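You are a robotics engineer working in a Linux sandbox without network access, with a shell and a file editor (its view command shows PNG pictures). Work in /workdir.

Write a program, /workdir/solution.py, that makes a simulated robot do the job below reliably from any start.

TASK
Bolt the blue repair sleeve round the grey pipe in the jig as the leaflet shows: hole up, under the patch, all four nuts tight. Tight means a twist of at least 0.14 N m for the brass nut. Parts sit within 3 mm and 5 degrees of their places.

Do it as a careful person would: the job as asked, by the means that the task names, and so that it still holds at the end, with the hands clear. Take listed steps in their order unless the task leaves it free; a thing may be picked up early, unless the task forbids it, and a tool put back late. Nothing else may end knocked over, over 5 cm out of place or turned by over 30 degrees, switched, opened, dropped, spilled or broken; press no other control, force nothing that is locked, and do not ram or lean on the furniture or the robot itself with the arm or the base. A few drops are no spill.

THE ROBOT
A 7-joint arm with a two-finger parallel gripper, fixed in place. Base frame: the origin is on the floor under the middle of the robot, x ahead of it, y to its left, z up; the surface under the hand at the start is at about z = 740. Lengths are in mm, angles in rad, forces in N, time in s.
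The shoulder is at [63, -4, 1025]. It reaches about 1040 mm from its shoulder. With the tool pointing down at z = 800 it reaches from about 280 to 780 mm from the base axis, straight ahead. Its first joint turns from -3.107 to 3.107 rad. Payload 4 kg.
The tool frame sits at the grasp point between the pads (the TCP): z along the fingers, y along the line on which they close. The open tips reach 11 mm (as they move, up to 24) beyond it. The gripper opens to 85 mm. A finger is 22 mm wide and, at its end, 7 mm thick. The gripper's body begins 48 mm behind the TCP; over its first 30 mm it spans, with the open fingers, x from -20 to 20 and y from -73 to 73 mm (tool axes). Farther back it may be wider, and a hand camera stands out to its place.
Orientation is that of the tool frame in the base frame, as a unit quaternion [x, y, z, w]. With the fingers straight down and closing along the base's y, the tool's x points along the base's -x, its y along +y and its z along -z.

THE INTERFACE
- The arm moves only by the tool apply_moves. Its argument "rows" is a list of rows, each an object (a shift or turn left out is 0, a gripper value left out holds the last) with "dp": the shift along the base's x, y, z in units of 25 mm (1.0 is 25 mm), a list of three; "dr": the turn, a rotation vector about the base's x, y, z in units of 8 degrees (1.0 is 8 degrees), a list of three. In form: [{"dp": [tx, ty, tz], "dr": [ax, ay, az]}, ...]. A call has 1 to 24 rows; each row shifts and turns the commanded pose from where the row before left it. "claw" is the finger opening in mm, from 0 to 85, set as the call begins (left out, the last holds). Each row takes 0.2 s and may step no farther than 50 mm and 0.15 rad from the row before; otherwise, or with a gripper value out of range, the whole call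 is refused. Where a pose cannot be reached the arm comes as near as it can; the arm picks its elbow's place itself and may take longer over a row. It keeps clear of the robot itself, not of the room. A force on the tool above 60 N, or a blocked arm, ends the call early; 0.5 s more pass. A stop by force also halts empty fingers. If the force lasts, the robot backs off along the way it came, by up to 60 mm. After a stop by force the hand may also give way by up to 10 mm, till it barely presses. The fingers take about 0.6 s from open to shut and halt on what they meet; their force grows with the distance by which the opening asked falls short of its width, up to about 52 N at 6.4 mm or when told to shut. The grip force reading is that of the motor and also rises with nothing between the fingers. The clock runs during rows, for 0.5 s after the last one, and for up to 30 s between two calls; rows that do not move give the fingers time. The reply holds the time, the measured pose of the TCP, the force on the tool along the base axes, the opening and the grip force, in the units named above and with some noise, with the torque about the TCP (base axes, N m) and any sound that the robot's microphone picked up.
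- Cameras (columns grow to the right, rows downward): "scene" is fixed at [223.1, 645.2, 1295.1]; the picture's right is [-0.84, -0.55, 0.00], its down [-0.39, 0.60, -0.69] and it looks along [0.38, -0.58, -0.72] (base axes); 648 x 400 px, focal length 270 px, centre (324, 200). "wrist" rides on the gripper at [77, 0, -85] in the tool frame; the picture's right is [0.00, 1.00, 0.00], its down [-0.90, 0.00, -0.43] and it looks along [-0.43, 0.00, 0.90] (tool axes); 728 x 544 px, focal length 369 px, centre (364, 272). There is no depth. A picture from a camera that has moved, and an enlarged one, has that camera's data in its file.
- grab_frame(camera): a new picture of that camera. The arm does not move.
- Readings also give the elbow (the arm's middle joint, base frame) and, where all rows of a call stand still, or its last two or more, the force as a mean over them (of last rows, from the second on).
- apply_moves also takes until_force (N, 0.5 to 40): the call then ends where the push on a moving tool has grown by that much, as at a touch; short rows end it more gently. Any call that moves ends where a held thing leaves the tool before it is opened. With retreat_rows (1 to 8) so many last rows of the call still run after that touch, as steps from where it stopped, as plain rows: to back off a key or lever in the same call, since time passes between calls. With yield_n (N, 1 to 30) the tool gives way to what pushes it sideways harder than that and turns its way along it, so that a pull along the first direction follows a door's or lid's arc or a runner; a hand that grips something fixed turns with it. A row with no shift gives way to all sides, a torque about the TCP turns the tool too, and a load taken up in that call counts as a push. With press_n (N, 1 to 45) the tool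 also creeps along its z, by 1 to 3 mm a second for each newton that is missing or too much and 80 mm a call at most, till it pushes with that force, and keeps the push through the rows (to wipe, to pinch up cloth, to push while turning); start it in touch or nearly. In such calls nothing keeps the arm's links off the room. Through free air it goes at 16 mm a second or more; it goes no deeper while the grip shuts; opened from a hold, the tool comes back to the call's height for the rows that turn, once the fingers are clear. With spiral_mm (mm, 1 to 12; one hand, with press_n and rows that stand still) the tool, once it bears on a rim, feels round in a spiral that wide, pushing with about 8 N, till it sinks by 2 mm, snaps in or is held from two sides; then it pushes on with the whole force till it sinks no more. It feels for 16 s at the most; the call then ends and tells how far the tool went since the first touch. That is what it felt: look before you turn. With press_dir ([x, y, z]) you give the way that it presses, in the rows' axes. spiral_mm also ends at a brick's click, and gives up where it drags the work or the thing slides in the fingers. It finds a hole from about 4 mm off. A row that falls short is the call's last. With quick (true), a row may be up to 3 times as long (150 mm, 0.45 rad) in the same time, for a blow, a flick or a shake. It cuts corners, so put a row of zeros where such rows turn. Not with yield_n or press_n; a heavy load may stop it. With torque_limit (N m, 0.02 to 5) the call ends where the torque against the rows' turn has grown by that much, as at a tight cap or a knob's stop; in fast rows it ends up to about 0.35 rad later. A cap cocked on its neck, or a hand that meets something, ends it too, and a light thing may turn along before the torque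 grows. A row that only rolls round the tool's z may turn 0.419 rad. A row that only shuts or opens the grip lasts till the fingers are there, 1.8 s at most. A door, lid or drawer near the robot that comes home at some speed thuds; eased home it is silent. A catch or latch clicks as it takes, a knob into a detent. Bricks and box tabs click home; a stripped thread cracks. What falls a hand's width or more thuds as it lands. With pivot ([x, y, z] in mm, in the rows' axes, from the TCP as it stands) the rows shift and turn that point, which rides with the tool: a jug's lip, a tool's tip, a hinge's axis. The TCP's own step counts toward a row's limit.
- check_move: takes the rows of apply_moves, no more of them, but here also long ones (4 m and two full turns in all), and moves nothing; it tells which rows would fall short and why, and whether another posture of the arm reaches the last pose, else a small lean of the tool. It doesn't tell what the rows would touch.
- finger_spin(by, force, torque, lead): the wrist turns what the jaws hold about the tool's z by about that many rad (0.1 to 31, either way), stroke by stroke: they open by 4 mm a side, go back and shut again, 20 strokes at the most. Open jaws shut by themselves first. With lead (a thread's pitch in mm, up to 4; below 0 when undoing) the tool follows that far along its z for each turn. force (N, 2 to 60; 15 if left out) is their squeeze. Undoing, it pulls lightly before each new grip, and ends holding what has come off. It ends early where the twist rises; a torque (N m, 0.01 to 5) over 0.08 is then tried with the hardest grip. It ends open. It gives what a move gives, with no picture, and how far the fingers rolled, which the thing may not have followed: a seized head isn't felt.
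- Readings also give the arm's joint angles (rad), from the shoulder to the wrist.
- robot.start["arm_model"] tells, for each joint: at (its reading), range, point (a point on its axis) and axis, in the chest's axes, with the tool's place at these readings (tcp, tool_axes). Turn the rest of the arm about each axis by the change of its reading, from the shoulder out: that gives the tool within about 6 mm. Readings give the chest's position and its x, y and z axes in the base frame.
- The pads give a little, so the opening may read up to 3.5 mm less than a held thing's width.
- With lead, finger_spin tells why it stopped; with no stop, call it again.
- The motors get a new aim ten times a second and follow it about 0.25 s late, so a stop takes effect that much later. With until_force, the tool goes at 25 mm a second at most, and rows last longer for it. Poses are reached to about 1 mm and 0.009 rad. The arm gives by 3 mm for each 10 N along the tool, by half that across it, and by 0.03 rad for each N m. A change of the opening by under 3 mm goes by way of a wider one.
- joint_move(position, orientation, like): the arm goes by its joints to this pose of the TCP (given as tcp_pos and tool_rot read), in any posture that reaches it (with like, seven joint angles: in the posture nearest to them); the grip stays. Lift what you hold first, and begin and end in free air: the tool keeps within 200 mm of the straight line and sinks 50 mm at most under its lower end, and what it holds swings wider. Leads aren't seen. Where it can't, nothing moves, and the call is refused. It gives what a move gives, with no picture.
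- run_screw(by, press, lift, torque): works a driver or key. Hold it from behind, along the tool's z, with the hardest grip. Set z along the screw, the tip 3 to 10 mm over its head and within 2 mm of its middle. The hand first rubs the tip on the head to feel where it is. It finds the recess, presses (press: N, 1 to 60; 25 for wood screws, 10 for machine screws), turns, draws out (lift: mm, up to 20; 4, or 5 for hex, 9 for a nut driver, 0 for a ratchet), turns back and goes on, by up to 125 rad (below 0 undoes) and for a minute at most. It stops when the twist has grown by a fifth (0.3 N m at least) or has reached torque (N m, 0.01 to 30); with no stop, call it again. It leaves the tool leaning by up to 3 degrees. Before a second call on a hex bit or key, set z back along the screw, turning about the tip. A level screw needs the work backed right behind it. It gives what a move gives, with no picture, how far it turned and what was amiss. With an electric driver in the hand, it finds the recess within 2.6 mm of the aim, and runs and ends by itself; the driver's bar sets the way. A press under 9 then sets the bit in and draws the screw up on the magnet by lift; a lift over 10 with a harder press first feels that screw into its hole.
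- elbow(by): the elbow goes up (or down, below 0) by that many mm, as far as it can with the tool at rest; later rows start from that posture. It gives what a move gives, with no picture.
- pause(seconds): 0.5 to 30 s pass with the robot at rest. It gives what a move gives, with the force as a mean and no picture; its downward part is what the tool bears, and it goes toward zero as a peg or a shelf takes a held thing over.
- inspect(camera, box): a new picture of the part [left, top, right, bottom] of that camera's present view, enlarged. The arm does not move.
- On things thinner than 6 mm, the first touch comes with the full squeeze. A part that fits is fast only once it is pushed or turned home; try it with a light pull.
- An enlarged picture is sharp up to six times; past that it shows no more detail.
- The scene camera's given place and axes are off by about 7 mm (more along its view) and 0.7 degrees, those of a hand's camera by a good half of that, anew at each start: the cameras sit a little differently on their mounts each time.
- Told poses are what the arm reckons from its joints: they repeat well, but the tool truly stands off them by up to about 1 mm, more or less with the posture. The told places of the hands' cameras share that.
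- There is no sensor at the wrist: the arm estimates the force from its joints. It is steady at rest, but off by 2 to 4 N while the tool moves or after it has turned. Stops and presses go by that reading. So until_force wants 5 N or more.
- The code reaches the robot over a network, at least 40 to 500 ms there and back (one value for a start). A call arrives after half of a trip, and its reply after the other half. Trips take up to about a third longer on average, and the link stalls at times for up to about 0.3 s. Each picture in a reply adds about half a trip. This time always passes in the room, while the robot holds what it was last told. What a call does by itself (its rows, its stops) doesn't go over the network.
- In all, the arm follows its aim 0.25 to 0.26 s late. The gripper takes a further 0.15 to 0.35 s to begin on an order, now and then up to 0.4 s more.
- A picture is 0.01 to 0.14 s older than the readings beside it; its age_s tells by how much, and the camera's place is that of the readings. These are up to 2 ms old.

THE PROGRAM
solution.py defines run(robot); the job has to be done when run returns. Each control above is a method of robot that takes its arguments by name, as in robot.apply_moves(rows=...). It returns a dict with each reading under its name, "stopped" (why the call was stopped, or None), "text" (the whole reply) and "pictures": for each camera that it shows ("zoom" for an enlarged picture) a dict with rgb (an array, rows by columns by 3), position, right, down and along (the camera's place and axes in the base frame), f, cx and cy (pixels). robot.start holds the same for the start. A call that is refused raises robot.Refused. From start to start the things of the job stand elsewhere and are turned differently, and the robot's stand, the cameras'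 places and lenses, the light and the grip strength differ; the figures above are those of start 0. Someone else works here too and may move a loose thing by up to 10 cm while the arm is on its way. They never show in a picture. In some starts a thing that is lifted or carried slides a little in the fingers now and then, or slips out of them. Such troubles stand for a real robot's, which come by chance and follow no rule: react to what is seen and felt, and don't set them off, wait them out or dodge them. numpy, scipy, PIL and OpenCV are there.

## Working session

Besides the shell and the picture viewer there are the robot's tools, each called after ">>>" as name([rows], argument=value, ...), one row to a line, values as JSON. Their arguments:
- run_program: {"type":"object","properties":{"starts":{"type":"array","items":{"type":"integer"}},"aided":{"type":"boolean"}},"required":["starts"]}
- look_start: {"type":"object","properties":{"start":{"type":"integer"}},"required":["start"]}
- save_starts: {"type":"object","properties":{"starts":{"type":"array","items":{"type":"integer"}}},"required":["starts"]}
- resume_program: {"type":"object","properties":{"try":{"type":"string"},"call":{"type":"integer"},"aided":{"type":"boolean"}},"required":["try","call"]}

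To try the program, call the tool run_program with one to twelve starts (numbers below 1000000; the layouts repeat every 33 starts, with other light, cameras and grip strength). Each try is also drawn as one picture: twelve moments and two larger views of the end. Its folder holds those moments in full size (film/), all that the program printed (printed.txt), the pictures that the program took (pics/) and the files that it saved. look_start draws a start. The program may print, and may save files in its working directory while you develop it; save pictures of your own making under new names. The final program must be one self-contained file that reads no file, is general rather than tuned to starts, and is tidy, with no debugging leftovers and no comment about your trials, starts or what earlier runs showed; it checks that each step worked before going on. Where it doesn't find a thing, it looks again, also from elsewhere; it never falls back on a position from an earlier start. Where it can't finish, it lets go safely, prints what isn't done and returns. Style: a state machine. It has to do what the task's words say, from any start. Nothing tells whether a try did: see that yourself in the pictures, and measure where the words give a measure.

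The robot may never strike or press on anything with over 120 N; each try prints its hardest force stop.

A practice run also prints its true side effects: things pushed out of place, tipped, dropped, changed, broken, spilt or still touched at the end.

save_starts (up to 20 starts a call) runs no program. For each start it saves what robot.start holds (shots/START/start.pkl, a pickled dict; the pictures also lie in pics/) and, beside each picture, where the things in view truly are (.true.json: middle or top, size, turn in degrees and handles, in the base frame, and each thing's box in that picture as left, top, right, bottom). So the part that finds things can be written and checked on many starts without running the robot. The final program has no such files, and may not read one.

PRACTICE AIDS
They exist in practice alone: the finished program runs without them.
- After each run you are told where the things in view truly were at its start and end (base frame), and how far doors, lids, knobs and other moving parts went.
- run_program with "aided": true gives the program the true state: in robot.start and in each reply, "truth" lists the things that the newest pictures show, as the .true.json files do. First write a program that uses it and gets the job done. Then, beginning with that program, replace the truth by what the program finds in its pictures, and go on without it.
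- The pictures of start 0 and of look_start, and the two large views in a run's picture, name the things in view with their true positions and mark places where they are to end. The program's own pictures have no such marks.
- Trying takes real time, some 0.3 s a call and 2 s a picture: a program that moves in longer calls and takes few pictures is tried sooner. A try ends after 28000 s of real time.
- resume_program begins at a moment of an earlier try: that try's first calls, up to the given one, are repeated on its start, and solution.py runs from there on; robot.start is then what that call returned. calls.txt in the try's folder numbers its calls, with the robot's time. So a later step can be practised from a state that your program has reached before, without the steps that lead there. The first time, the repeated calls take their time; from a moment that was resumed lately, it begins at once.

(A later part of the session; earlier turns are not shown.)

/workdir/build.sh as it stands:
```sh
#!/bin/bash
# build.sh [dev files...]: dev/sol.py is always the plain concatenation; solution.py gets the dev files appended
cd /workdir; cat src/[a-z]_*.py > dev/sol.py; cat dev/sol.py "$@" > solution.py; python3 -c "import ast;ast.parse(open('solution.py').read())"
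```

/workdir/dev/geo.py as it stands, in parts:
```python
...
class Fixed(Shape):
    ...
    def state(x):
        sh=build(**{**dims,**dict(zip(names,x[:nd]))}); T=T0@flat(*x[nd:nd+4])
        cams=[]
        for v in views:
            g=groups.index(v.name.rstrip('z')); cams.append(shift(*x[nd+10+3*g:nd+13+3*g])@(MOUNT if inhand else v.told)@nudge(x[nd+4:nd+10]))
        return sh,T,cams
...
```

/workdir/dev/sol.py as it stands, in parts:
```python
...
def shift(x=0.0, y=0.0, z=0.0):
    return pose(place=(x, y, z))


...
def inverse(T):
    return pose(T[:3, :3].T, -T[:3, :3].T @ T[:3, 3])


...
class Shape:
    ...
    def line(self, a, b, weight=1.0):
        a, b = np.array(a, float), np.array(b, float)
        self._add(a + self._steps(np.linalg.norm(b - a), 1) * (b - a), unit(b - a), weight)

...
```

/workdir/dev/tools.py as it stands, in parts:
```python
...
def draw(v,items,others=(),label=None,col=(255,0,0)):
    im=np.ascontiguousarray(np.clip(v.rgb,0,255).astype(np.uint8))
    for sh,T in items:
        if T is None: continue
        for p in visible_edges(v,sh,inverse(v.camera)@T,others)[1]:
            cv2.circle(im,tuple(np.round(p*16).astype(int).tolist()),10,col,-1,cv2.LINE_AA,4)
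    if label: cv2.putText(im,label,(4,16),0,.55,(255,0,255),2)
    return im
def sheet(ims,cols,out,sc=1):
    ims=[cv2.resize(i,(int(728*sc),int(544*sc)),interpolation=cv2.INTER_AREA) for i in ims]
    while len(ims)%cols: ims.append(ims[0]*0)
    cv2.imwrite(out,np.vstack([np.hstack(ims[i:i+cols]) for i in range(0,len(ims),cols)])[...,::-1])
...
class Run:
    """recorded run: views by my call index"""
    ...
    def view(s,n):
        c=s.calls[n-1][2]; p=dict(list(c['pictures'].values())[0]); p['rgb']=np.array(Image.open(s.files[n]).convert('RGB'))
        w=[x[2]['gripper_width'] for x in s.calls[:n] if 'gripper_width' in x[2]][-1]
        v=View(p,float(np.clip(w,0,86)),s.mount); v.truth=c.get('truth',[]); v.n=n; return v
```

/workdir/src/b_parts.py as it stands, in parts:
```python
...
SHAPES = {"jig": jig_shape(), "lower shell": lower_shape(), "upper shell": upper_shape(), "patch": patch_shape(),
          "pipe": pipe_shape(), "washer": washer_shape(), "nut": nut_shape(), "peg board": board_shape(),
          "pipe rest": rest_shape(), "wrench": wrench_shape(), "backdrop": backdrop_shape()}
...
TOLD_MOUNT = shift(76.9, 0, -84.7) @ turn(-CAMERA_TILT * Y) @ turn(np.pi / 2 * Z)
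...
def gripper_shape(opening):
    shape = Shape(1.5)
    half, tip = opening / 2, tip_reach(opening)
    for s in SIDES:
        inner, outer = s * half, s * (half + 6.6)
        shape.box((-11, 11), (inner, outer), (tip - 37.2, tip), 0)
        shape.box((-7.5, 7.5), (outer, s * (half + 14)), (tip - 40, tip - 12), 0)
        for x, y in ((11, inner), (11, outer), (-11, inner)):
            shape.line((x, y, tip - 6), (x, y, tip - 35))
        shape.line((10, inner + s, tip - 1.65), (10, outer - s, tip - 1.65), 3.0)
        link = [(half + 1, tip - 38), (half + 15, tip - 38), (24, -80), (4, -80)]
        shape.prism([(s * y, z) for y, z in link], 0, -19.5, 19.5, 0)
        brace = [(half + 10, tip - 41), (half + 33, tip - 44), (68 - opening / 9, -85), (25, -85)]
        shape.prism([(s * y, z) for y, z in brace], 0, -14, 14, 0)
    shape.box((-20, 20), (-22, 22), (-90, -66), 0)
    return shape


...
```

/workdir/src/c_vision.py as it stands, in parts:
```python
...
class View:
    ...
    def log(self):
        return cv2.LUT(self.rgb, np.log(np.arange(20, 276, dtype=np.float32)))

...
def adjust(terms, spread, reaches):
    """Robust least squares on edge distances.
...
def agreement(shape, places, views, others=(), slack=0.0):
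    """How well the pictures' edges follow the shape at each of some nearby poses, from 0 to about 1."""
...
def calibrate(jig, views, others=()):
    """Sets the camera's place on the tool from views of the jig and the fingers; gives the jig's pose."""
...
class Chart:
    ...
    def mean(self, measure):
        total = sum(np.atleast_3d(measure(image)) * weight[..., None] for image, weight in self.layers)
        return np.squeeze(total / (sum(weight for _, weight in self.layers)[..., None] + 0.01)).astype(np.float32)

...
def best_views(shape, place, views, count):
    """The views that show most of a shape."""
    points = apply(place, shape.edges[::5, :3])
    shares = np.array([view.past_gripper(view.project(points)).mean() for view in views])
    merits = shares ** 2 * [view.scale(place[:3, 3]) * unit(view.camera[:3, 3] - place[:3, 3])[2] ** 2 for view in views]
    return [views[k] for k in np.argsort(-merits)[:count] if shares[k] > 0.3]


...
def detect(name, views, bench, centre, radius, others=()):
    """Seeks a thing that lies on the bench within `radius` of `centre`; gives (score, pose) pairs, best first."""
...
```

```bash
cd /workdir/dev; export OMP_NUM_THREADS=1 OPENBLAS_NUM_THREADS=1; cat > t_cal.py <<'E'
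from tools import *
ims=[]
for s in (0,3,5,6,7,11,15,20):
    r=Run(f'008_start{s}'); z=[i for i in r.idx if r.calls[i-1][0]=='inspect'][:3]
    vs=[r.view(i) for i in r.idx if z[0]-19<i<z[2] and i not in z]
    dz=np.arange(-5,5.01,.1); tot=0
    for v in vs: tot=tot+agreement(v.gripper,[v.hand]+[v.hand@shift(z=d) for d in dz],[v])[1:]/len(vs)
    v=vs[0]; d=dz[tot.argmax()]
    terms=[(v,v.gripper,(),lambda x:inverse(r.mount.pose)@shift(z=d)@shift(*x)) for v in vs]
    x1=adjust(terms,np.array([1e-3,1e-3,2]),(1,.7,.5)); x3=adjust(terms,np.array([2,2,2]),(1,.7,.5))
    bias=np.mean([v.hand[:3,3]-[c[2]['tcp_pos'] for c in r.calls[:v.n] if 'tcp_pos' in c[2]][-1] for v in vs],0)
    print(s,'level',round(r.state['level'],1),'best dz',round(d,1),round(tot.max(),2),x1+[0,0,d],x3+[0,0,d],'-> level',round(r.state['level']+d+x1[2],1),'bias',bias, 'lev-bias',round(r.state['level']+d+x1[2]-bias[2],1))
    if s in (11,0):
        for v in vs[-2:]: ims.append(draw(v,[(v.gripper,v.hand@shift(z=d))])[300:,:325])
sheet(ims,4,'/workdir/pics/m.png',.6)
E
python3 t_cal.py
```

```text
0 level 739.0 best dz 0.4 0.63 [-0.  -0.   0.4] [-0.01 -0.    0.4 ] -> level 739.4 bias [ 0.48 -0.98 -0.31] lev-bias 739.7
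3 level 742.4 best dz -3.8 0.61 [ 0.   0.  -3.8] [ 0.02  0.01 -3.8 ] -> level 738.6 bias [ 0.99 -1.01 -0.44] lev-bias 739.1
5 level 738.1 best dz -0.4 0.62 [-0.   0.  -0.4] [-0.01  0.01 -0.4 ] -> level 737.7 bias [ 0.27 -1.25 -0.34] lev-bias 738.1
6 level 740.3 best dz -0.9 0.64 [-0.   0.  -0.9] [-0.01  0.   -0.9 ] -> level 739.4 bias [ 1.03  0.74 -0.29] lev-bias 739.7
7 level 742.7 best dz -4.5 0.66 [-0.   0.  -4.5] [-0.02  0.02 -4.5 ] -> level 738.2 bias [-0.23 -0.78 -0.18] lev-bias 738.4
11 level 735.5 best dz 2.6 0.6 [-0.  -0.   2.6] [-0.  -0.   2.6] -> level 738.1 bias [ 0.79  0.3  -0.17] lev-bias 738.2
15 level 740.0 best dz -0.8 0.7 [-0.   0.  -0.8] [ 0.    0.01 -0.8 ] -> level 739.2 bias [-0.48 -1.29 -0.26] lev-bias 739.4
20 level 741.1 best dz -1.7 0.61 [ 0.  -0.  -1.7] [ 0.02 -0.01 -1.7 ] -> level 739.4 bias [-1.15 -0.36 -0.29] lev-bias 739.7
```

View /workdir/pics/m.png

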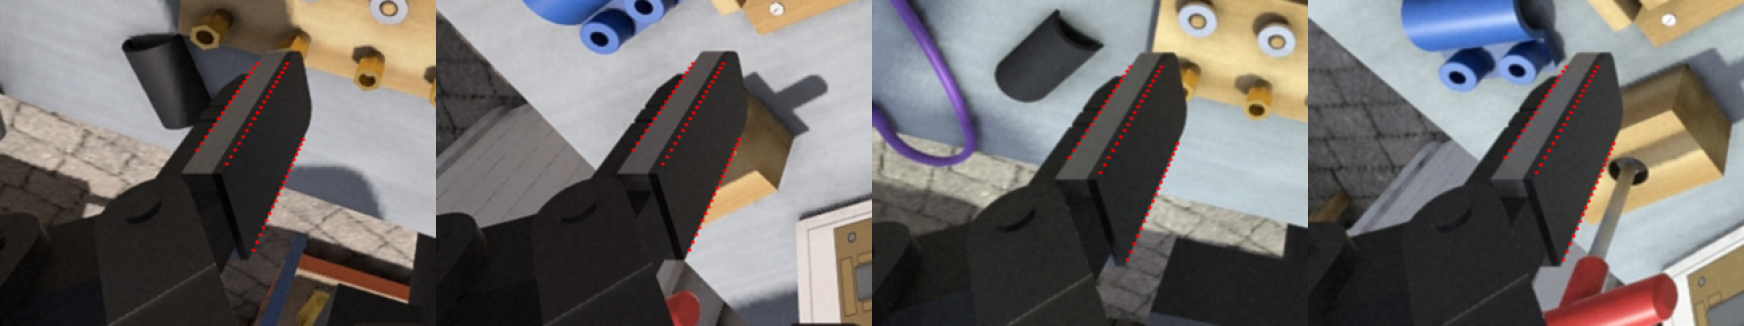

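```bash
cd /workdir; python3 - <<'E'
p='src/b_parts.py'; s=open(p).read()
s=s.replace("shape.line((10, inner + s, tip - 1.65), (10, outer - s, tip - 1.65), 3.0)","shape.line((11, inner + s, tip - 3.05), (11, outer - s, tip - 3.05), 5.0)")
open(p,'w').write(s)
E
./build.sh; cd dev; export OMP_NUM_THREADS=1 OPENBLAS_NUM_THREADS=1; cat > t_cal.py <<'E'
from tools import *
import resource
for s in (0,3,5,6,7,11,15,20):
    r=Run(f'008_start{s}'); z=[i for i in r.idx if r.calls[i-1][0]=='inspect'][:3]; r.mount.pose=TOLD_MOUNT
    wide=[r.view(i) for i in r.idx if i<z[0]-1][-8:]; close=[r.view(j) for i in z for j in (i-1,i)]
    sc,J=detect('jig',wide,740,(580,330),380)[0]; out=f'{s} {sc:.2f}'
    for vs in (best_views(SHAPES['jig'],J,wide,4),close,close,close):
        J=calibrate(J,vs); e=r.mount.pose-TOLD_MOUNT
        out+=f' | {J[2,3]:.2f} {e[:3,3]} {np.mean([agreement(v.gripper,[v.hand],[v])[0] for v in wide]):.2f}'
    print(out,resource.getrusage(0).ru_maxrss//1024)
    pickle.dump((J,r.mount.pose),open(r.d+'/cal.pkl','wb'))
E
python3 t_cal.py
```

```text
0 0.43 | 739.19 [0.15 0.52 0.49] 0.59 | 740.46 [ 0.03  1.18 -0.29] 0.58 | 740.47 [ 0.03  1.19 -0.29] 0.58 | 740.46 [ 0.03  1.17 -0.29] 0.58 199
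3 0.40 | 739.00 [ 1.01  2.52 -2.49] 0.62 | 739.62 [ 1.01  2.57 -2.57] 0.62 | 739.62 [ 1.01  2.57 -2.57] 0.62 | 739.62 [ 1.01  2.57 -2.57] 0.62 238
5 0.41 | 738.98 [ 1.4  -2.67  1.13] 0.59 | 739.84 [ 1.33 -2.95  1.06] 0.59 | 739.84 [ 1.33 -2.95  1.06] 0.59 | 739.84 [ 1.33 -2.95  1.06] 0.59 241
6 0.37 | 739.50 [-1.16 -2.66  6.69] 0.62 | 740.27 [-1.17 -2.76  6.69] 0.62 | 740.27 [-1.17 -2.75  6.69] 0.62 | 740.27 [-1.17 -2.75  6.69] 0.62 242
7 0.37 | 739.66 [-2.67 -2.03  0.83] 0.64 | 739.90 [-2.78 -1.89  0.75] 0.64 | 739.90 [-2.78 -1.89  0.75] 0.64 | 739.90 [-2.78 -1.89  0.75] 0.64 244
11 0.53 | 739.31 [-0.67 -0.66  1.94] 0.60 | 739.61 [-0.6  -0.71  2.1 ] 0.60 | 739.61 [-0.6  -0.71  2.1 ] 0.60 | 739.61 [-0.6  -0.72  2.1 ] 0.60 244
15 0.48 | 740.00 [-0.71 -0.29 -0.49] 0.65 | 740.04 [-0.7  -0.61 -0.2 ] 0.64 | 740.03 [-0.7  -0.61 -0.2 ] 0.64 | 740.04 [-0.7  -0.61 -0.2 ] 0.64 244
20 0.29 | 739.46 [-1.33 -1.47 -3.75] 0.57 | 739.94 [-1.37 -1.24 -3.74] 0.57 | 739.93 [-1.37 -1.23 -3.73] 0.57 | 739.94 [-1.37 -1.24 -3.74] 0.57 247
```

```bash
cd /workdir; cat > L.sh <<'E'
#!/bin/bash
# L.sh run [all] : compact log
if [ -n "$2" ]; then cat /workdir/runs/$1/log.txt; else grep -v "^  #" /workdir/runs/$1/log.txt; fi | sed 's/apply_moves //; s/  */ /g; s/\.0,/,/g; s/\.0\]/]/g; s/ {.mean force.*//; s/ [0-9.]*s$//; s/ T \[[^]]*\]//' | cut -c1-200
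E
chmod +x L.sh; ./L.sh 008_start15 1 | sed -n '/===== patch/,$p' | grep -v inspect | head -22; ./L.sh 008_start6 1 | sed -n '/===== patch/,/===== upper/p' | grep -v "inspect\|PLAN" | head -24;  for s in 6 15; do ./L.sh 008_start$s | grep "CONFIRM pipe\|HOLD pipe" | head -4 | cut -c1-170; done
```

```text
===== patch 203.4
PLAN patch 0.1s NONE
PLAN patch 0.1s hold [-0. 0.25 25.17] z [ 0. 0.71 -0.71] w 56 op 64 cost 100 goal [650.0 570.0 738.4] yaw 0.0 tilt 0.0
 #93 {'rows': 12, 'claw': 84.0} t 208.7 [676.3, 561.1, 802] F [1.5, 0.1, -0.3] w 84.4 0.1 
CONFIRM patch True 0.74 [676.9 600.0 737.9] yaw -0.9 tilt 0.0 off [0.06 0.93 0.02] truth [678, 602, 748] 179 tilt 0 d=2.3 #94
PLAN patch 0.1s NONE
PLAN patch 0.1s hold [-0. 0.25 25.17] z [ 0. 0.71 -0.71] w 56 op 64 cost 100 goal [650.0 570.0 738.4] yaw 0.0 tilt 0.0
 #95 {'rows': 3, 'claw': 64} t 213.2 [677.3, 570.3, 795.5] F [0.9, -0.1, -0.6] w 64.5 0.1 
 #96 {'rows': 9, 'until_force': 10} t 216.1 [677.8, 601.2, 764.4] F [0.7, -0.1, -0.2] w 64.5 0.0 
 #97 {'rows': 3, 'claw': 51.5} t 218.4 [677.4, 601.2, 764.4] F [-0.4, -0.3, 0.2] w 56.1 18.0
HOLD patch 0.78 moved [ 0.26 -0.03 0.01] [-0. 0.02 -0.01] [676.8 600.2 737.8] yaw -0.9 tilt 0.1 truth [678, 602, 748] 179 tilt 0 d=2.2 #98
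 #99 {'rows': 3} t 221.7 [677, 601.1, 780] F [-0.3, -0.4, 0.1] w 56.1 17.5 
 #100 {'rows': 5} t 223.8 [649.8, 571.1, 799.1] F [0, -0.9, -0.5] w 56.1 18.4 
HOLD patch 0.78 moved [0.02 0.02 0.01] [-0.01 0.01 -0.01] [649.1 569.8 772.5] yaw -0.1 tilt 0.3 truth [650, 571, 782] 180 tilt 0 d=1.5 #101
 #102 {'rows': 1} t 226.6 [649.9, 571, 795.6] F [-0.7, -0.6, -0.1] w 56.1 17.9 
 #103 {'rows': 7, 'until_force': 8} t 229.1 [649.7, 571.1, 765.2] F [0.4, 0.1, -0.2] w 56.1 17.6 
HOLD patch 0.75 moved [-0. -0.02 0.02] [-0.01 0.02 0.01] [649.1 570.0 738.6] yaw -0.2 tilt 0.3 truth [650, 571, 748] 180 tilt 0 d=1.3 #104
 #105 {'rows': 3, 'claw': 62.1} t 232.6 [649.7, 571, 765] F [1.2, 0.5, -0.3] w 62.4 0.0
 #106 {'rows': 6} t 234.9 [650.1, 531.7, 803.8] F [0.7, -0.2, -1.1] w 62.4 0.0 
CONFIRM patch True 0.66 [649.0 570.0 738.3] yaw -0.2 tilt 0.3 off [-0.97 -0.05 -0.15] truth [650, 571, 748] 180 tilt 0 d=1.4 #107
PLAN patch 0.2s hold [-1.62 0. 28.63] z [ 0.5 -0. -0.87] w 32 op 36.5 cost 67 goal [653.9 328.3 772.4] yaw 89.9 tilt 0.0
 #108 {'rows': 23, 'claw': 56.5} t 241.8 [618.8, 571.6, 814.6] F [1, 0.5, -0.4] w 56.5 0.1 
===== patch 335.9
 #152 {'rows': 12, 'claw': 60.0} t 339.4 [500, 456.7, 819.9] F [-0.2, 1.2, -1.3] w 60.5 0.1 
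CONFIRM patch True 0.67 [500.4 457.4 738.5] yaw 76.7 tilt 0.0 off [ 0.17 -0.17 -0. ] truth [499, 457, 748] 77 tilt 0 d=1.4 #153
 #154 {'rows': 3, 'claw': 40} t 341.2 [500.1, 457, 810.2] F [-0.4, 0.5, -0.6] w 40.3 0.1 
 #155 {'rows': 10, 'until_force': 10} t 343.9 [499.6, 456.6, 764.7] F [0.1, 0.4, 1.1] w 40.3 0.1 
 #156 {'rows': 3, 'claw': 27.5} t 345.7 [499.7, 457, 765.3] F [0.2, 0.6, 1.9] w 30.4 9.7
HOLD patch 0.70 moved [-0.46 0.38 0.5 ] [ 0.14 -0.93 0.2 ] [500.4 456.7 738.3] yaw 76.4 tilt 1.0 truth [499, 457, 748] 77 tilt 0 d=1.4 #157
 #158 {'rows': 3} t 348.1 [499.7, 457.3, 781] F [-0.6, -0.4, 0.4] w 30.4 10.3 
 #159 {'rows': 11} t 350.2 [575.7, 370.4, 840.7] F [2.8, -2.1, 1.4] w 27.3 0.0 stopped in row 7: the held thing left the tool; the commanded pose is now the measured one {'stopped in row 7': 'the held
 TEXT 
TROUBLE the arm stopped (stopped in row 7: the held thing left the tool; the commanded pose is now the measured one)
===== recover 350.2
 #160 {'rows': 6} t 352.2 [572.4, 373.7, 895.8] F [1.3, 0.7, -0.5] w 27.3 0.0 
===== patch 352.2
 #161 {'rows': 4, 'claw': 60.0} t 354.3 [574.4, 373.5, 894.7] F [0.6, 0.9, 1] w 60.5 0.1
CONFIRM patch False 0.25 [582.8 365.6 813.6] yaw 89.8 tilt 0.9 off [ 6.06 -4.61 0.16] truth [499, 452, 748] 78 tilt 0 d=120.4 #162
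 #163 {'rows': 22, 'claw': 85.0} t 360.4 [577.9, 362.5, 1055] F [-0.3, 1.4, 0.5] w 85.2 0.1
 #164 grab_frame 
 #165 {'rows': 16, 'claw': 85.0} t 364.8 [580.5, 371.2, 1054.4] F [-0.5, 0.8, 1.6] w 85.2 0.1
 #166 grab_frame 
 #167 {'rows': 15, 'claw': 85.0} t 369.5 [570.8, 379.6, 1055.2] F [0.6, -0.1, -0.5] w 85.2 0.0
 #168 grab_frame 
DETECT patch [0.65, 0.65, 0.65, 0.28] [500.0 452.8 738.5] yaw 77.9 tilt 0.0 truth [499, 452, 748] 78 tilt 0 d=1.3
 #169 {'rows': 24, 'claw': 85.0} t 377.1 [487.2, 453.1, 901.5] F [-1, 0.5, 1.2] w 85.2 0.0
CONFIRM pipe True 0.60 [731.0 342.8 754.5] yaw 102.0 tilt 1.4 off [-3.51 -1.49 -0.29] truth [730, 343, 753] -78 tilt 1 d=1.0 #44
CONFIRM pipe True 0.53 [731.4 341.8 753.4] yaw 102.0 tilt 0.6 off [ 0.4 -1.04 -1.09] truth [730, 343, 753] -78 tilt 1 d=1.8 #46
CONFIRM pipe True 0.65 [730.6 343.6 755.8] yaw 101.9 tilt 1.6 off [-0.79 1.83 2.32] truth [730, 343, 753] -78 tilt 1 d=0.9 #48
CONFIRM pipe True 0.57 [731.1 343.4 751.1] yaw 102.1 tilt 0.9 off [ 0.47 -0.25 -4.7 ] truth [730, 343, 753] -78 tilt 1 d=1.1 #50
CONFIRM pipe False 0.33 [750.9 307.9 759.6] yaw 84.9 tilt 7.8 off [1.96 2.87 0.95] truth [751, 312, 753] -94 tilt 11 d=4.1 #46
CONFIRM pipe True 0.62 [750.3 310.9 753.1] yaw 85.7 tilt 0.7 off [4.94 0.1 0.52] truth [751, 312, 753] -94 tilt 11 d=1.3 #58
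CONFIRM pipe True 0.66 [750.1 312.0 754.2] yaw 85.6 tilt 0.3 off [-0.28 1.09 1.04] truth [751, 312, 753] -94 tilt 11 d=0.9 #60
HOLD pipe 0.63 moved [ 1.39 -0.34 0.01] [0. 0. 0.28] [750.0 313.2 753.9] yaw 85.4 tilt 0.4 truth [751, 313, 753] -95 tilt 10 d=1.1 #64
```

```bash
cd /workdir; ls; ls src dev runs; wc -l src/*.py; cat build.sh; cat L.sh; cat src/a_geometry.py src/b_parts.py
```

```text
L.sh
build.sh
dev
mont.py
pics
runs
shots
solution.py
src
start0
tru.py
dev:
base0.py
geo.py
hooks.py
hooks2.py
m_all.py
m_fin.py
m_jig.py
o1.txt
o2.txt
short.py
show.py
sol.py
t_cal.py
t_det.py
t_pipe.py
t_plan.py
tools.py
x1.py

runs:
002_start1
004_start1
005_start0
005_start1
005_start2
005_start3
005_start4
005_start5
005_start6
006_start10
006_start11
006_start12
006_start13
006_start14
006_start15
006_start18
006_start19
006_start20
006_start7
006_start8
006_start9
007_start12
008_start0
008_start1
008_start11
008_start13
008_start15
008_start20
008_start3
008_start4
008_start5
008_start6
008_start7
008_start8

src:
a_geometry.py
b_parts.py
c_vision.py
d_arm.py
e_grips.py
f_bench.py
g_hand.py
h_job.py
  203 src/a_geometry.py
  203 src/b_parts.py
  379 src/c_vision.py
  144 src/d_arm.py
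   36 src/e_grips.py
  137 src/f_bench.py
  136 src/g_hand.py
  203 src/h_job.py
 1441 total
#!/bin/bash
# build.sh [dev files...]: dev/sol.py is always the plain concatenation; solution.py gets the dev files appended
cd /workdir; cat src/[a-z]_*.py > dev/sol.py; cat dev/sol.py "$@" > solution.py; python3 -c "import ast;ast.parse(open('solution.py').read())"
#!/bin/bash
# L.sh run [all] : compact log
if [ -n "$2" ]; then cat /workdir/runs/$1/log.txt; else grep -v "^  #" /workdir/runs/$1/log.txt; fi | sed 's/apply_moves //; s/  */ /g; s/\.0,/,/g; s/\.0\]/]/g; s/ {.mean force.*//; s/ [0-9.]*s$//; s/ T \[[^]]*\]//' | cut -c1-200
from collections import Counter, namedtuple
from functools import cached_property, lru_cache
from itertools import product

import cv2
import numpy as np
from scipy.spatial.transform import Rotation

DEG = np.pi / 180
X, Y, Z = np.eye(3)


# ---------------------------------------------------------------- poses

def unit(v):
    v = np.asarray(v, float)
    return v / (np.linalg.norm(v, axis=-1, keepdims=True) + 1e-12)


def wrap(angle, period=2 * np.pi):
    return (angle + period / 2) % period - period / 2


def pose(rotation=np.eye(3), place=(0, 0, 0)):
    T = np.eye(4)
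    T[:3, :3], T[:3, 3] = rotation, place
    return T


def shift(x=0.0, y=0.0, z=0.0):
    return pose(place=(x, y, z))


def turn(vector):
    return pose(cv2.Rodrigues(np.array(vector, float))[0])


def flat(x, y, z, yaw):
    return shift(x, y, z) @ turn(yaw * Z)


def nudge(six):
    """The pose of a small shift (first three numbers) and turn (last three)."""
    return shift(*six[:3]) @ turn(six[3:6])


def inverse(T):
    return pose(T[:3, :3].T, -T[:3, :3].T @ T[:3, 3])


def apply(T, points):
    return np.asarray(points, float) @ T[:3, :3].T + T[:3, 3]


def turn_between(A, B):
    """The rotation vector, in base axes, that turns pose A into pose B."""
    return Rotation.from_matrix(B[:3, :3] @ A[:3, :3].T).as_rotvec()


def about(point, vector):
    """A turn by the rotation vector about a line through the point."""
    return shift(*point) @ turn(vector) @ shift(*-np.asarray(point))


def yaw_of(T):
    return np.arctan2(T[1, 0], T[0, 0])


def angle_between(a, b):
    return np.arccos(np.clip(unit(a) @ unit(b), -1, 1))


def swing(a, b):
    """The shortest rotation vector that takes direction a to direction b."""
    return unit(np.cross(a, b)) * angle_between(a, b)


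def distance(A, B):
    return np.linalg.norm(A[:3, 3] - B[:3, 3])


# ---------------------------------------------------------------- shapes

class Shape:
    """A rigid thing: edges to seek in pictures, and convex solids that hide and obstruct."""

    def __init__(self, spacing=2.5):
        self.spacing = spacing
        self.edges = np.zeros((0, 7))
        self.rods = []
        self.solids = []
        self.corners = []
        self.wire = np.zeros((0, 3))

    def _add(self, points, tangents, weight):
        if weight:
            tangents = np.broadcast_to(tangents, points.shape)
            self.edges = np.vstack([self.edges, np.c_[points, tangents, np.full(len(points), weight)]])

    def _steps(self, length, least):
        count = max(least, int(length / self.spacing))
        return (np.arange(count)[:, None] + 0.5) / count

    def line(self, a, b, weight=1.0):
        a, b = np.array(a, float), np.array(b, float)
        self._add(a + self._steps(np.linalg.norm(b - a), 1) * (b - a), unit(b - a), weight)

    def arc(self, centre, axis, radius, start=0.0, end=2 * np.pi, weight=1.0):
        u, v = np.eye(3)[(axis + 1) % 3], np.eye(3)[(axis + 2) % 3]
        a = start + self._steps(radius * (end - start), 16) * (end - start)
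        self._add(centre + radius * (np.cos(a) * u + np.sin(a) * v), np.cos(a) * v - np.sin(a) * u, weight)

    def prism(self, outline, axis, low, high, weight=1.0):
        """A convex outline, given in the two axes that follow `axis`, drawn out along it."""
        rings = [np.roll(np.c_[np.full(len(outline), h), outline], axis, axis=1).astype(float) for h in (low, high)]
        corners = np.vstack(rings)
        along = np.eye(3)[axis]
        normals = np.vstack([unit(np.cross(np.roll(rings[0], -1, 0) - rings[0], along)), along, along])
        anchors = np.vstack([rings[0], rings[0][0], rings[1][0]])
        normals *= np.sign(np.sum(normals * (anchors - corners.mean(0)), 1))[:, None]
        self.solids.append((normals, np.sum(normals * anchors, 1)))
        self.corners.append(corners)
        wire = [self.wire, corners]
        for i in range(len(outline)):
            for a, b in [(rings[0][i], rings[1][i])] + [(ring[i - 1], ring[i]) for ring in rings]:
                self.line(a, b, weight)
                wire.append(np.linspace(a, b, int(np.linalg.norm(b - a) / 5) + 2)[1:-1])
        self.wire = np.vstack(wire)

    def box(self, xs, ys, zs, weight=1.0):
        self.prism([(xs[0], ys[0]), (xs[1], ys[0]), (xs[1], ys[1]), (xs[0], ys[1])], 2, *zs, weight)

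    def rod(self, centre, axis, low, high, radius, weight=1.0):
        """A round bar; its outline depends on where it is seen from."""
        a = np.arange(12) * np.pi / 6
        self.prism(np.add(centre, radius * np.c_[np.cos(a), np.sin(a)]), axis, low, high, 0)
        self.outline(centre, axis, low, high, radius, weight)

    def outline(self, centre, axis, low, high, radius, weight=1.0, above=-np.inf):
        heights = low + self._steps(high - low, 2) * (high - low)
        spine = np.roll(np.c_[heights, np.tile(centre, (len(heights), 1))], axis, axis=1)
        if weight:
            self.rods.append((spine, np.eye(3)[axis], radius, weight, above))

    def vault(self, height, inner, outer, half_length, start, end):
        """The solids of a curved wall round a line along x."""
        cuts = np.linspace(start, end, 7)
        for a, b in zip(cuts, cuts[1:]):
            rim = [(inner + 0.5, a), (outer, a), (outer, b), (inner + 0.5, b)]
            self.prism([(r * np.cos(t), height + r * np.sin(t)) for r, t in rim], 0, -half_length, half_length, 0)

    def seen_from(self, eye):
        """Rows of point, tangent and weight: all edges, and the outlines that an eye sees."""
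        rows = [self.edges]
        for spine, along, radius, weight, above in self.rods:
            out = eye - spine[0]
            out = out - along * (out @ along)
            cosine = min(radius / np.linalg.norm(out), 1.0)
            for side in (-1, 1):
                offset = radius * (cosine * unit(out) + side * np.sqrt(1 - cosine ** 2) * np.cross(along, unit(out)))
                if spine[0, 2] + offset[2] > above:
                    rows.append(np.c_[spine + offset, np.tile([*along, weight], (len(spine), 1))])
        return np.vstack(rows)

    def hides(self, eye, points, margin=-0.3):
        """Which of the points lie behind or inside the shape grown by the margin."""
        hidden = np.zeros(len(points), bool)
        rays = points - eye
        for normals, offsets in self.solids:
            rate = rays @ normals.T + 1e-9
            t = (offsets + margin - normals @ eye) / rate
            enter = np.where(rate < 0, t, 0).max(1, initial=0)
            hidden |= enter < np.where(rate > 0, t, 1).min(1, initial=1)
        return hidden

    def gap(self, points):
        """How far each point is outside the shape, at the least; below zero inside it."""
        return np.min([(points @ normals.T - offsets).max(1) for normals, offsets in self.solids], axis=0)

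    @cached_property
    def bounds(self):
        """The middle and the half sizes of the box round the shape."""
        return (self.wire.max(0) + self.wire.min(0)) / 2, np.ptp(self.wire, axis=0) / 2

    def nearest(self, other, place, limit):
        """The least gap to the edges of another shape at a pose in this one's frame, or the limit if that is less."""
        middle, half = self.bounds
        if (np.abs(apply(place, other.bounds[0]) - middle) > half + limit + np.abs(place[:3, :3]) @ other.bounds[1]).any():
            return limit
        points = apply(place, other.wire)
        points = points[(np.abs(points - middle) < half + limit).all(1)]
        return min(self.gap(points).min(), limit) if len(points) else limit


def clearance(movers, others, limit):
    """The least gap between two lists of (shape, pose), or the limit if that is less."""
    least = limit
    for (shape, place), (other, there) in product(movers, others):
        into = inverse(there) @ place
        least = min(least, other.nearest(shape, into, limit), shape.nearest(other, inverse(into), limit))
        if least < 0:
            break
    return least


# ---------------------------------------------------------------- the things of the job
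# x runs along the pipe (or the long side), z up from the underside; lengths in mm.

PIPE_RADIUS = 13.4
RING_RADIUS = 8.6
PLATE_TOP = 10.0
AXIS_HEIGHT = 22.4
STUD_TOP = 52.4
BOSS_TOP = 20.0
WASHER_HEIGHT = 3.0
NUT_HEIGHT = 10.0
PEG_SHOULDER = 25.6
STUDS = [(17.0, 30.5), (-17.0, -30.5), (-17.0, 30.5), (17.0, -30.5)]
PEGS = (-60.0, -20.0, 20.0, 60.0)
SIDES = (-1, 1)


def add_vee(shape, xs, foot, notch):
    for side in SIDES:
        shape.prism([(0, foot), (side * 22, foot), (side * 22, notch + 15), (side * 15, notch + 15), (0, notch)],
                    0, *xs, 0.5)


def jig_shape():
    shape = Shape(3.5)
    shape.box((-117.4, 117.4), (-49.6, 49.6), (0, PLATE_TOP), 0.4)
    for s in SIDES:
        shape.box((s * 102.5, s * 113.6), (-21.8, 21.8), (PLATE_TOP, 33.6), 0.3)
        add_vee(shape, (s * 80, s * 96), PLATE_TOP, 12.7)
        rail = [(0, PLATE_TOP), (6.1, PLATE_TOP), (6.1, 17), (2, 17), (0, 14.5)]
        shape.prism([(s * (22.5 + out), z) for out, z in rail], 0, -29.5, 29.5)
        shape.prism([(z, s * (30.5 + out)) for out, z in rail], 1, -21.5, 21.5)
        for t in SIDES:
            shape.arc((s * 100, t * 38, 11), 2, 3.45)
    return shape


def lower_shape():
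    shape = Shape(2.0)
    shape.box((-29.8, 29.8), (-22, 22), (0, 4), 0.3)
    shape.vault(AXIS_HEIGHT, PIPE_RADIUS, 21, 29.6, np.pi + 0.05, 2 * np.pi - 0.05)
    for s in SIDES:
        shape.box((-29.7, 29.7), (s * 16.5, s * 41.2), (14.5, 22.1), 0.5)
        shape.box((-29.8, 29.8), (s * 17, s * 22), (0, 14.5), 0)
        shape.line((-29.5, s * PIPE_RADIUS, 22.1), (29.5, s * PIPE_RADIUS, 22.1), 0.5)
        for radius in (PIPE_RADIUS, 16.5):
            shape.arc((s * 29.6, 0, AXIS_HEIGHT), 0, radius, np.pi + 0.1, 2 * np.pi - 0.1, 0.5)
    for stud in STUDS:
        shape.rod(stud, 2, 22.1, STUD_TOP - 2, 3.96, 0.7)
        shape.rod(stud, 2, STUD_TOP - 2, STUD_TOP, 3.0, 0)
        shape.arc((*stud, STUD_TOP), 2, 3.0)
    return shape


def upper_shape():
    shape = Shape(2.0)
    shape.vault(0, 16.5, 21, 30, 0.1, np.pi - 0.1)
    shape.outline((0, 0), 0, -30, 30, 21, above=8)
    for s in SIDES:
        shape.box((-30, 30), (s * 19.4, s * 41.5), (0, 8.1), 0.5)
        shape.arc((s * 30, 0, 0.1), 0, 16.5, 0.1, np.pi - 0.1)
        shape.arc((s * 30, 0, 0.1), 0, 21, 0.4, np.pi - 0.4)
    for stud in STUDS:
        shape.rod(stud, 2, 8.1, BOSS_TOP, 9.9, 0.5)
        shape.arc((*stud, BOSS_TOP), 2, 9.75, weight=0.7)
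        shape.arc((*stud, BOSS_TOP), 2, 4.7, weight=1.5)
    return shape


def patch_shape():
    """Its origin lies on the axis of its curve, a little under its long edges."""
    shape = Shape(2.0)
    rim = 0.112
    shape.vault(0, PIPE_RADIUS, 16.45, 28, rim, np.pi - rim)
    shape.outline((0, 0), 0, -28, 28, 16.45, above=2.5)
    for s in SIDES:
        shape.line((-28, s * 16.35, 1.85), (28, s * 16.35, 1.85))
        shape.arc((s * 28, 0, 0), 0, 16.45, rim, np.pi - rim)
        shape.arc((s * 28, 0, 0), 0, 13.5, rim, np.pi - rim, 0.4)
    return shape


def pipe_shape():
    """Its origin is its middle, and its z points up wherever the hole is."""
    shape = Shape(2.5)
    shape.rod((0, 0), 0, -100, 100, PIPE_RADIUS, 0.6)
    for s in SIDES:
        shape.arc((s * 100, 0, 0), 0, PIPE_RADIUS, weight=1.5)
        shape.arc((s * 100, 0, 0), 0, 10.6)
    return shape


def washer_shape():
    shape = Shape(1.0)
    shape.rod((0, 0), 2, 0, WASHER_HEIGHT, 9.25, 0)
    shape.arc((0, 0, WASHER_HEIGHT), 2, 9.25)
    shape.arc((0, 0, WASHER_HEIGHT), 2, 4.57)
    shape.arc((0, 0, 0), 2, 9.25, weight=0.6)
    return shape


def nut_shape():
    """Two of its flats face along y."""
    shape = Shape(0.8)
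    a = np.arange(6) * np.pi / 3
    shape.prism(7.52 * np.c_[np.cos(a), np.sin(a)], 2, 0, NUT_HEIGHT)
    shape.arc((0, 0, NUT_HEIGHT), 2, 4.25, weight=1.5)
    return shape


def board_shape():
    shape = Shape(3.5)
    shape.box((-81.8, 81.8), (-37.8, 37.8), (0, 13.8))
    for x in PEGS:
        for s in SIDES:
            shape.rod((x, s * 20), 2, 13.8, PEG_SHOULDER, 5.7, 0)
            shape.arc((x, s * 20, 29), 2, 4.0, weight=0.3)
    return shape


def rest_shape():
    shape = Shape(3.0)
    shape.box((-70, 70), (-19.5, 19.5), (0, 7.5))
    for s in SIDES:
        add_vee(shape, (s * 54, s * 70), 0, 8.5)
    return shape


def wrench_shape():
    """The tee wrench, standing in its block."""
    shape = Shape(3.5)
    shape.box((-45, 45), (-27, 27), (0, 40))
    shape.rod((0, 0), 2, 40, 118, 7, 0)
    shape.rod((0, 118), 0, -48, 48, 8)
    return shape


def backdrop_shape():
    """The space that is left to the leaning leaflet and to whatever else stands behind the work."""
    shape = Shape()
    shape.prism([(0, 0), (0, 250), (340, 250)], 1, -500, 500, 0)
    return shape


SHAPES = {"jig": jig_shape(), "lower shell": lower_shape(), "upper shell": upper_shape(), "patch": patch_shape(),
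          "pipe": pipe_shape(), "washer": washer_shape(), "nut": nut_shape(), "peg board": board_shape(),
          "pipe rest": rest_shape(), "wrench": wrench_shape(), "backdrop": backdrop_shape()}


def kind_of(name):
    return name.rstrip(" 1234")


def shape_of(name):
    return SHAPES[kind_of(name)]


# ---------------------------------------------------------------- the gripper, in the tool frame

FULLY_OPEN = 85.0
CAMERA_TILT = np.arcsin(0.4301)
TOLD_MOUNT = shift(76.9, 0, -84.7) @ turn(-CAMERA_TILT * Y) @ turn(np.pi / 2 * Z)


def tip_reach(opening):
    """How far the tips stand beyond the TCP: the fingers swing on links."""
    return np.sqrt(57.49 ** 2 - (opening / 2 - 5.6) ** 2) - 33.3


@lru_cache(maxsize=None)
def gripper_shape(opening):
    shape = Shape(1.5)
    half, tip = opening / 2, tip_reach(opening)
    for s in SIDES:
        inner, outer = s * half, s * (half + 6.6)
        shape.box((-11, 11), (inner, outer), (tip - 37.2, tip), 0)
        shape.box((-7.5, 7.5), (outer, s * (half + 14)), (tip - 40, tip - 12), 0)
        for x, y in ((11, inner), (11, outer), (-11, inner)):
            shape.line((x, y, tip - 6), (x, y, tip - 35))
        shape.line((11, inner + s, tip - 3.05), (11, outer - s, tip - 3.05), 5.0)
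        link = [(half + 1, tip - 38), (half + 15, tip - 38), (24, -80), (4, -80)]
        shape.prism([(s * y, z) for y, z in link], 0, -19.5, 19.5, 0)
        brace = [(half + 10, tip - 41), (half + 33, tip - 44), (68 - opening / 9, -85), (25, -85)]
        shape.prism([(s * y, z) for y, z in brace], 0, -14, 14, 0)
    shape.box((-20, 20), (-22, 22), (-90, -66), 0)
    return shape


def wrist_shape():
    """The gripper's body and the camera on it."""
    shape = Shape()
    shape.rod((0, 0), 2, -350, -85, 48, 0)
    shape.box((40, 105), (-48, 48), (-130, -70), 0)
    return shape


WRIST = wrist_shape()


def hand_at(tool, opening):
    return [(gripper_shape(round(opening)), tool), (WRIST, tool)]
```

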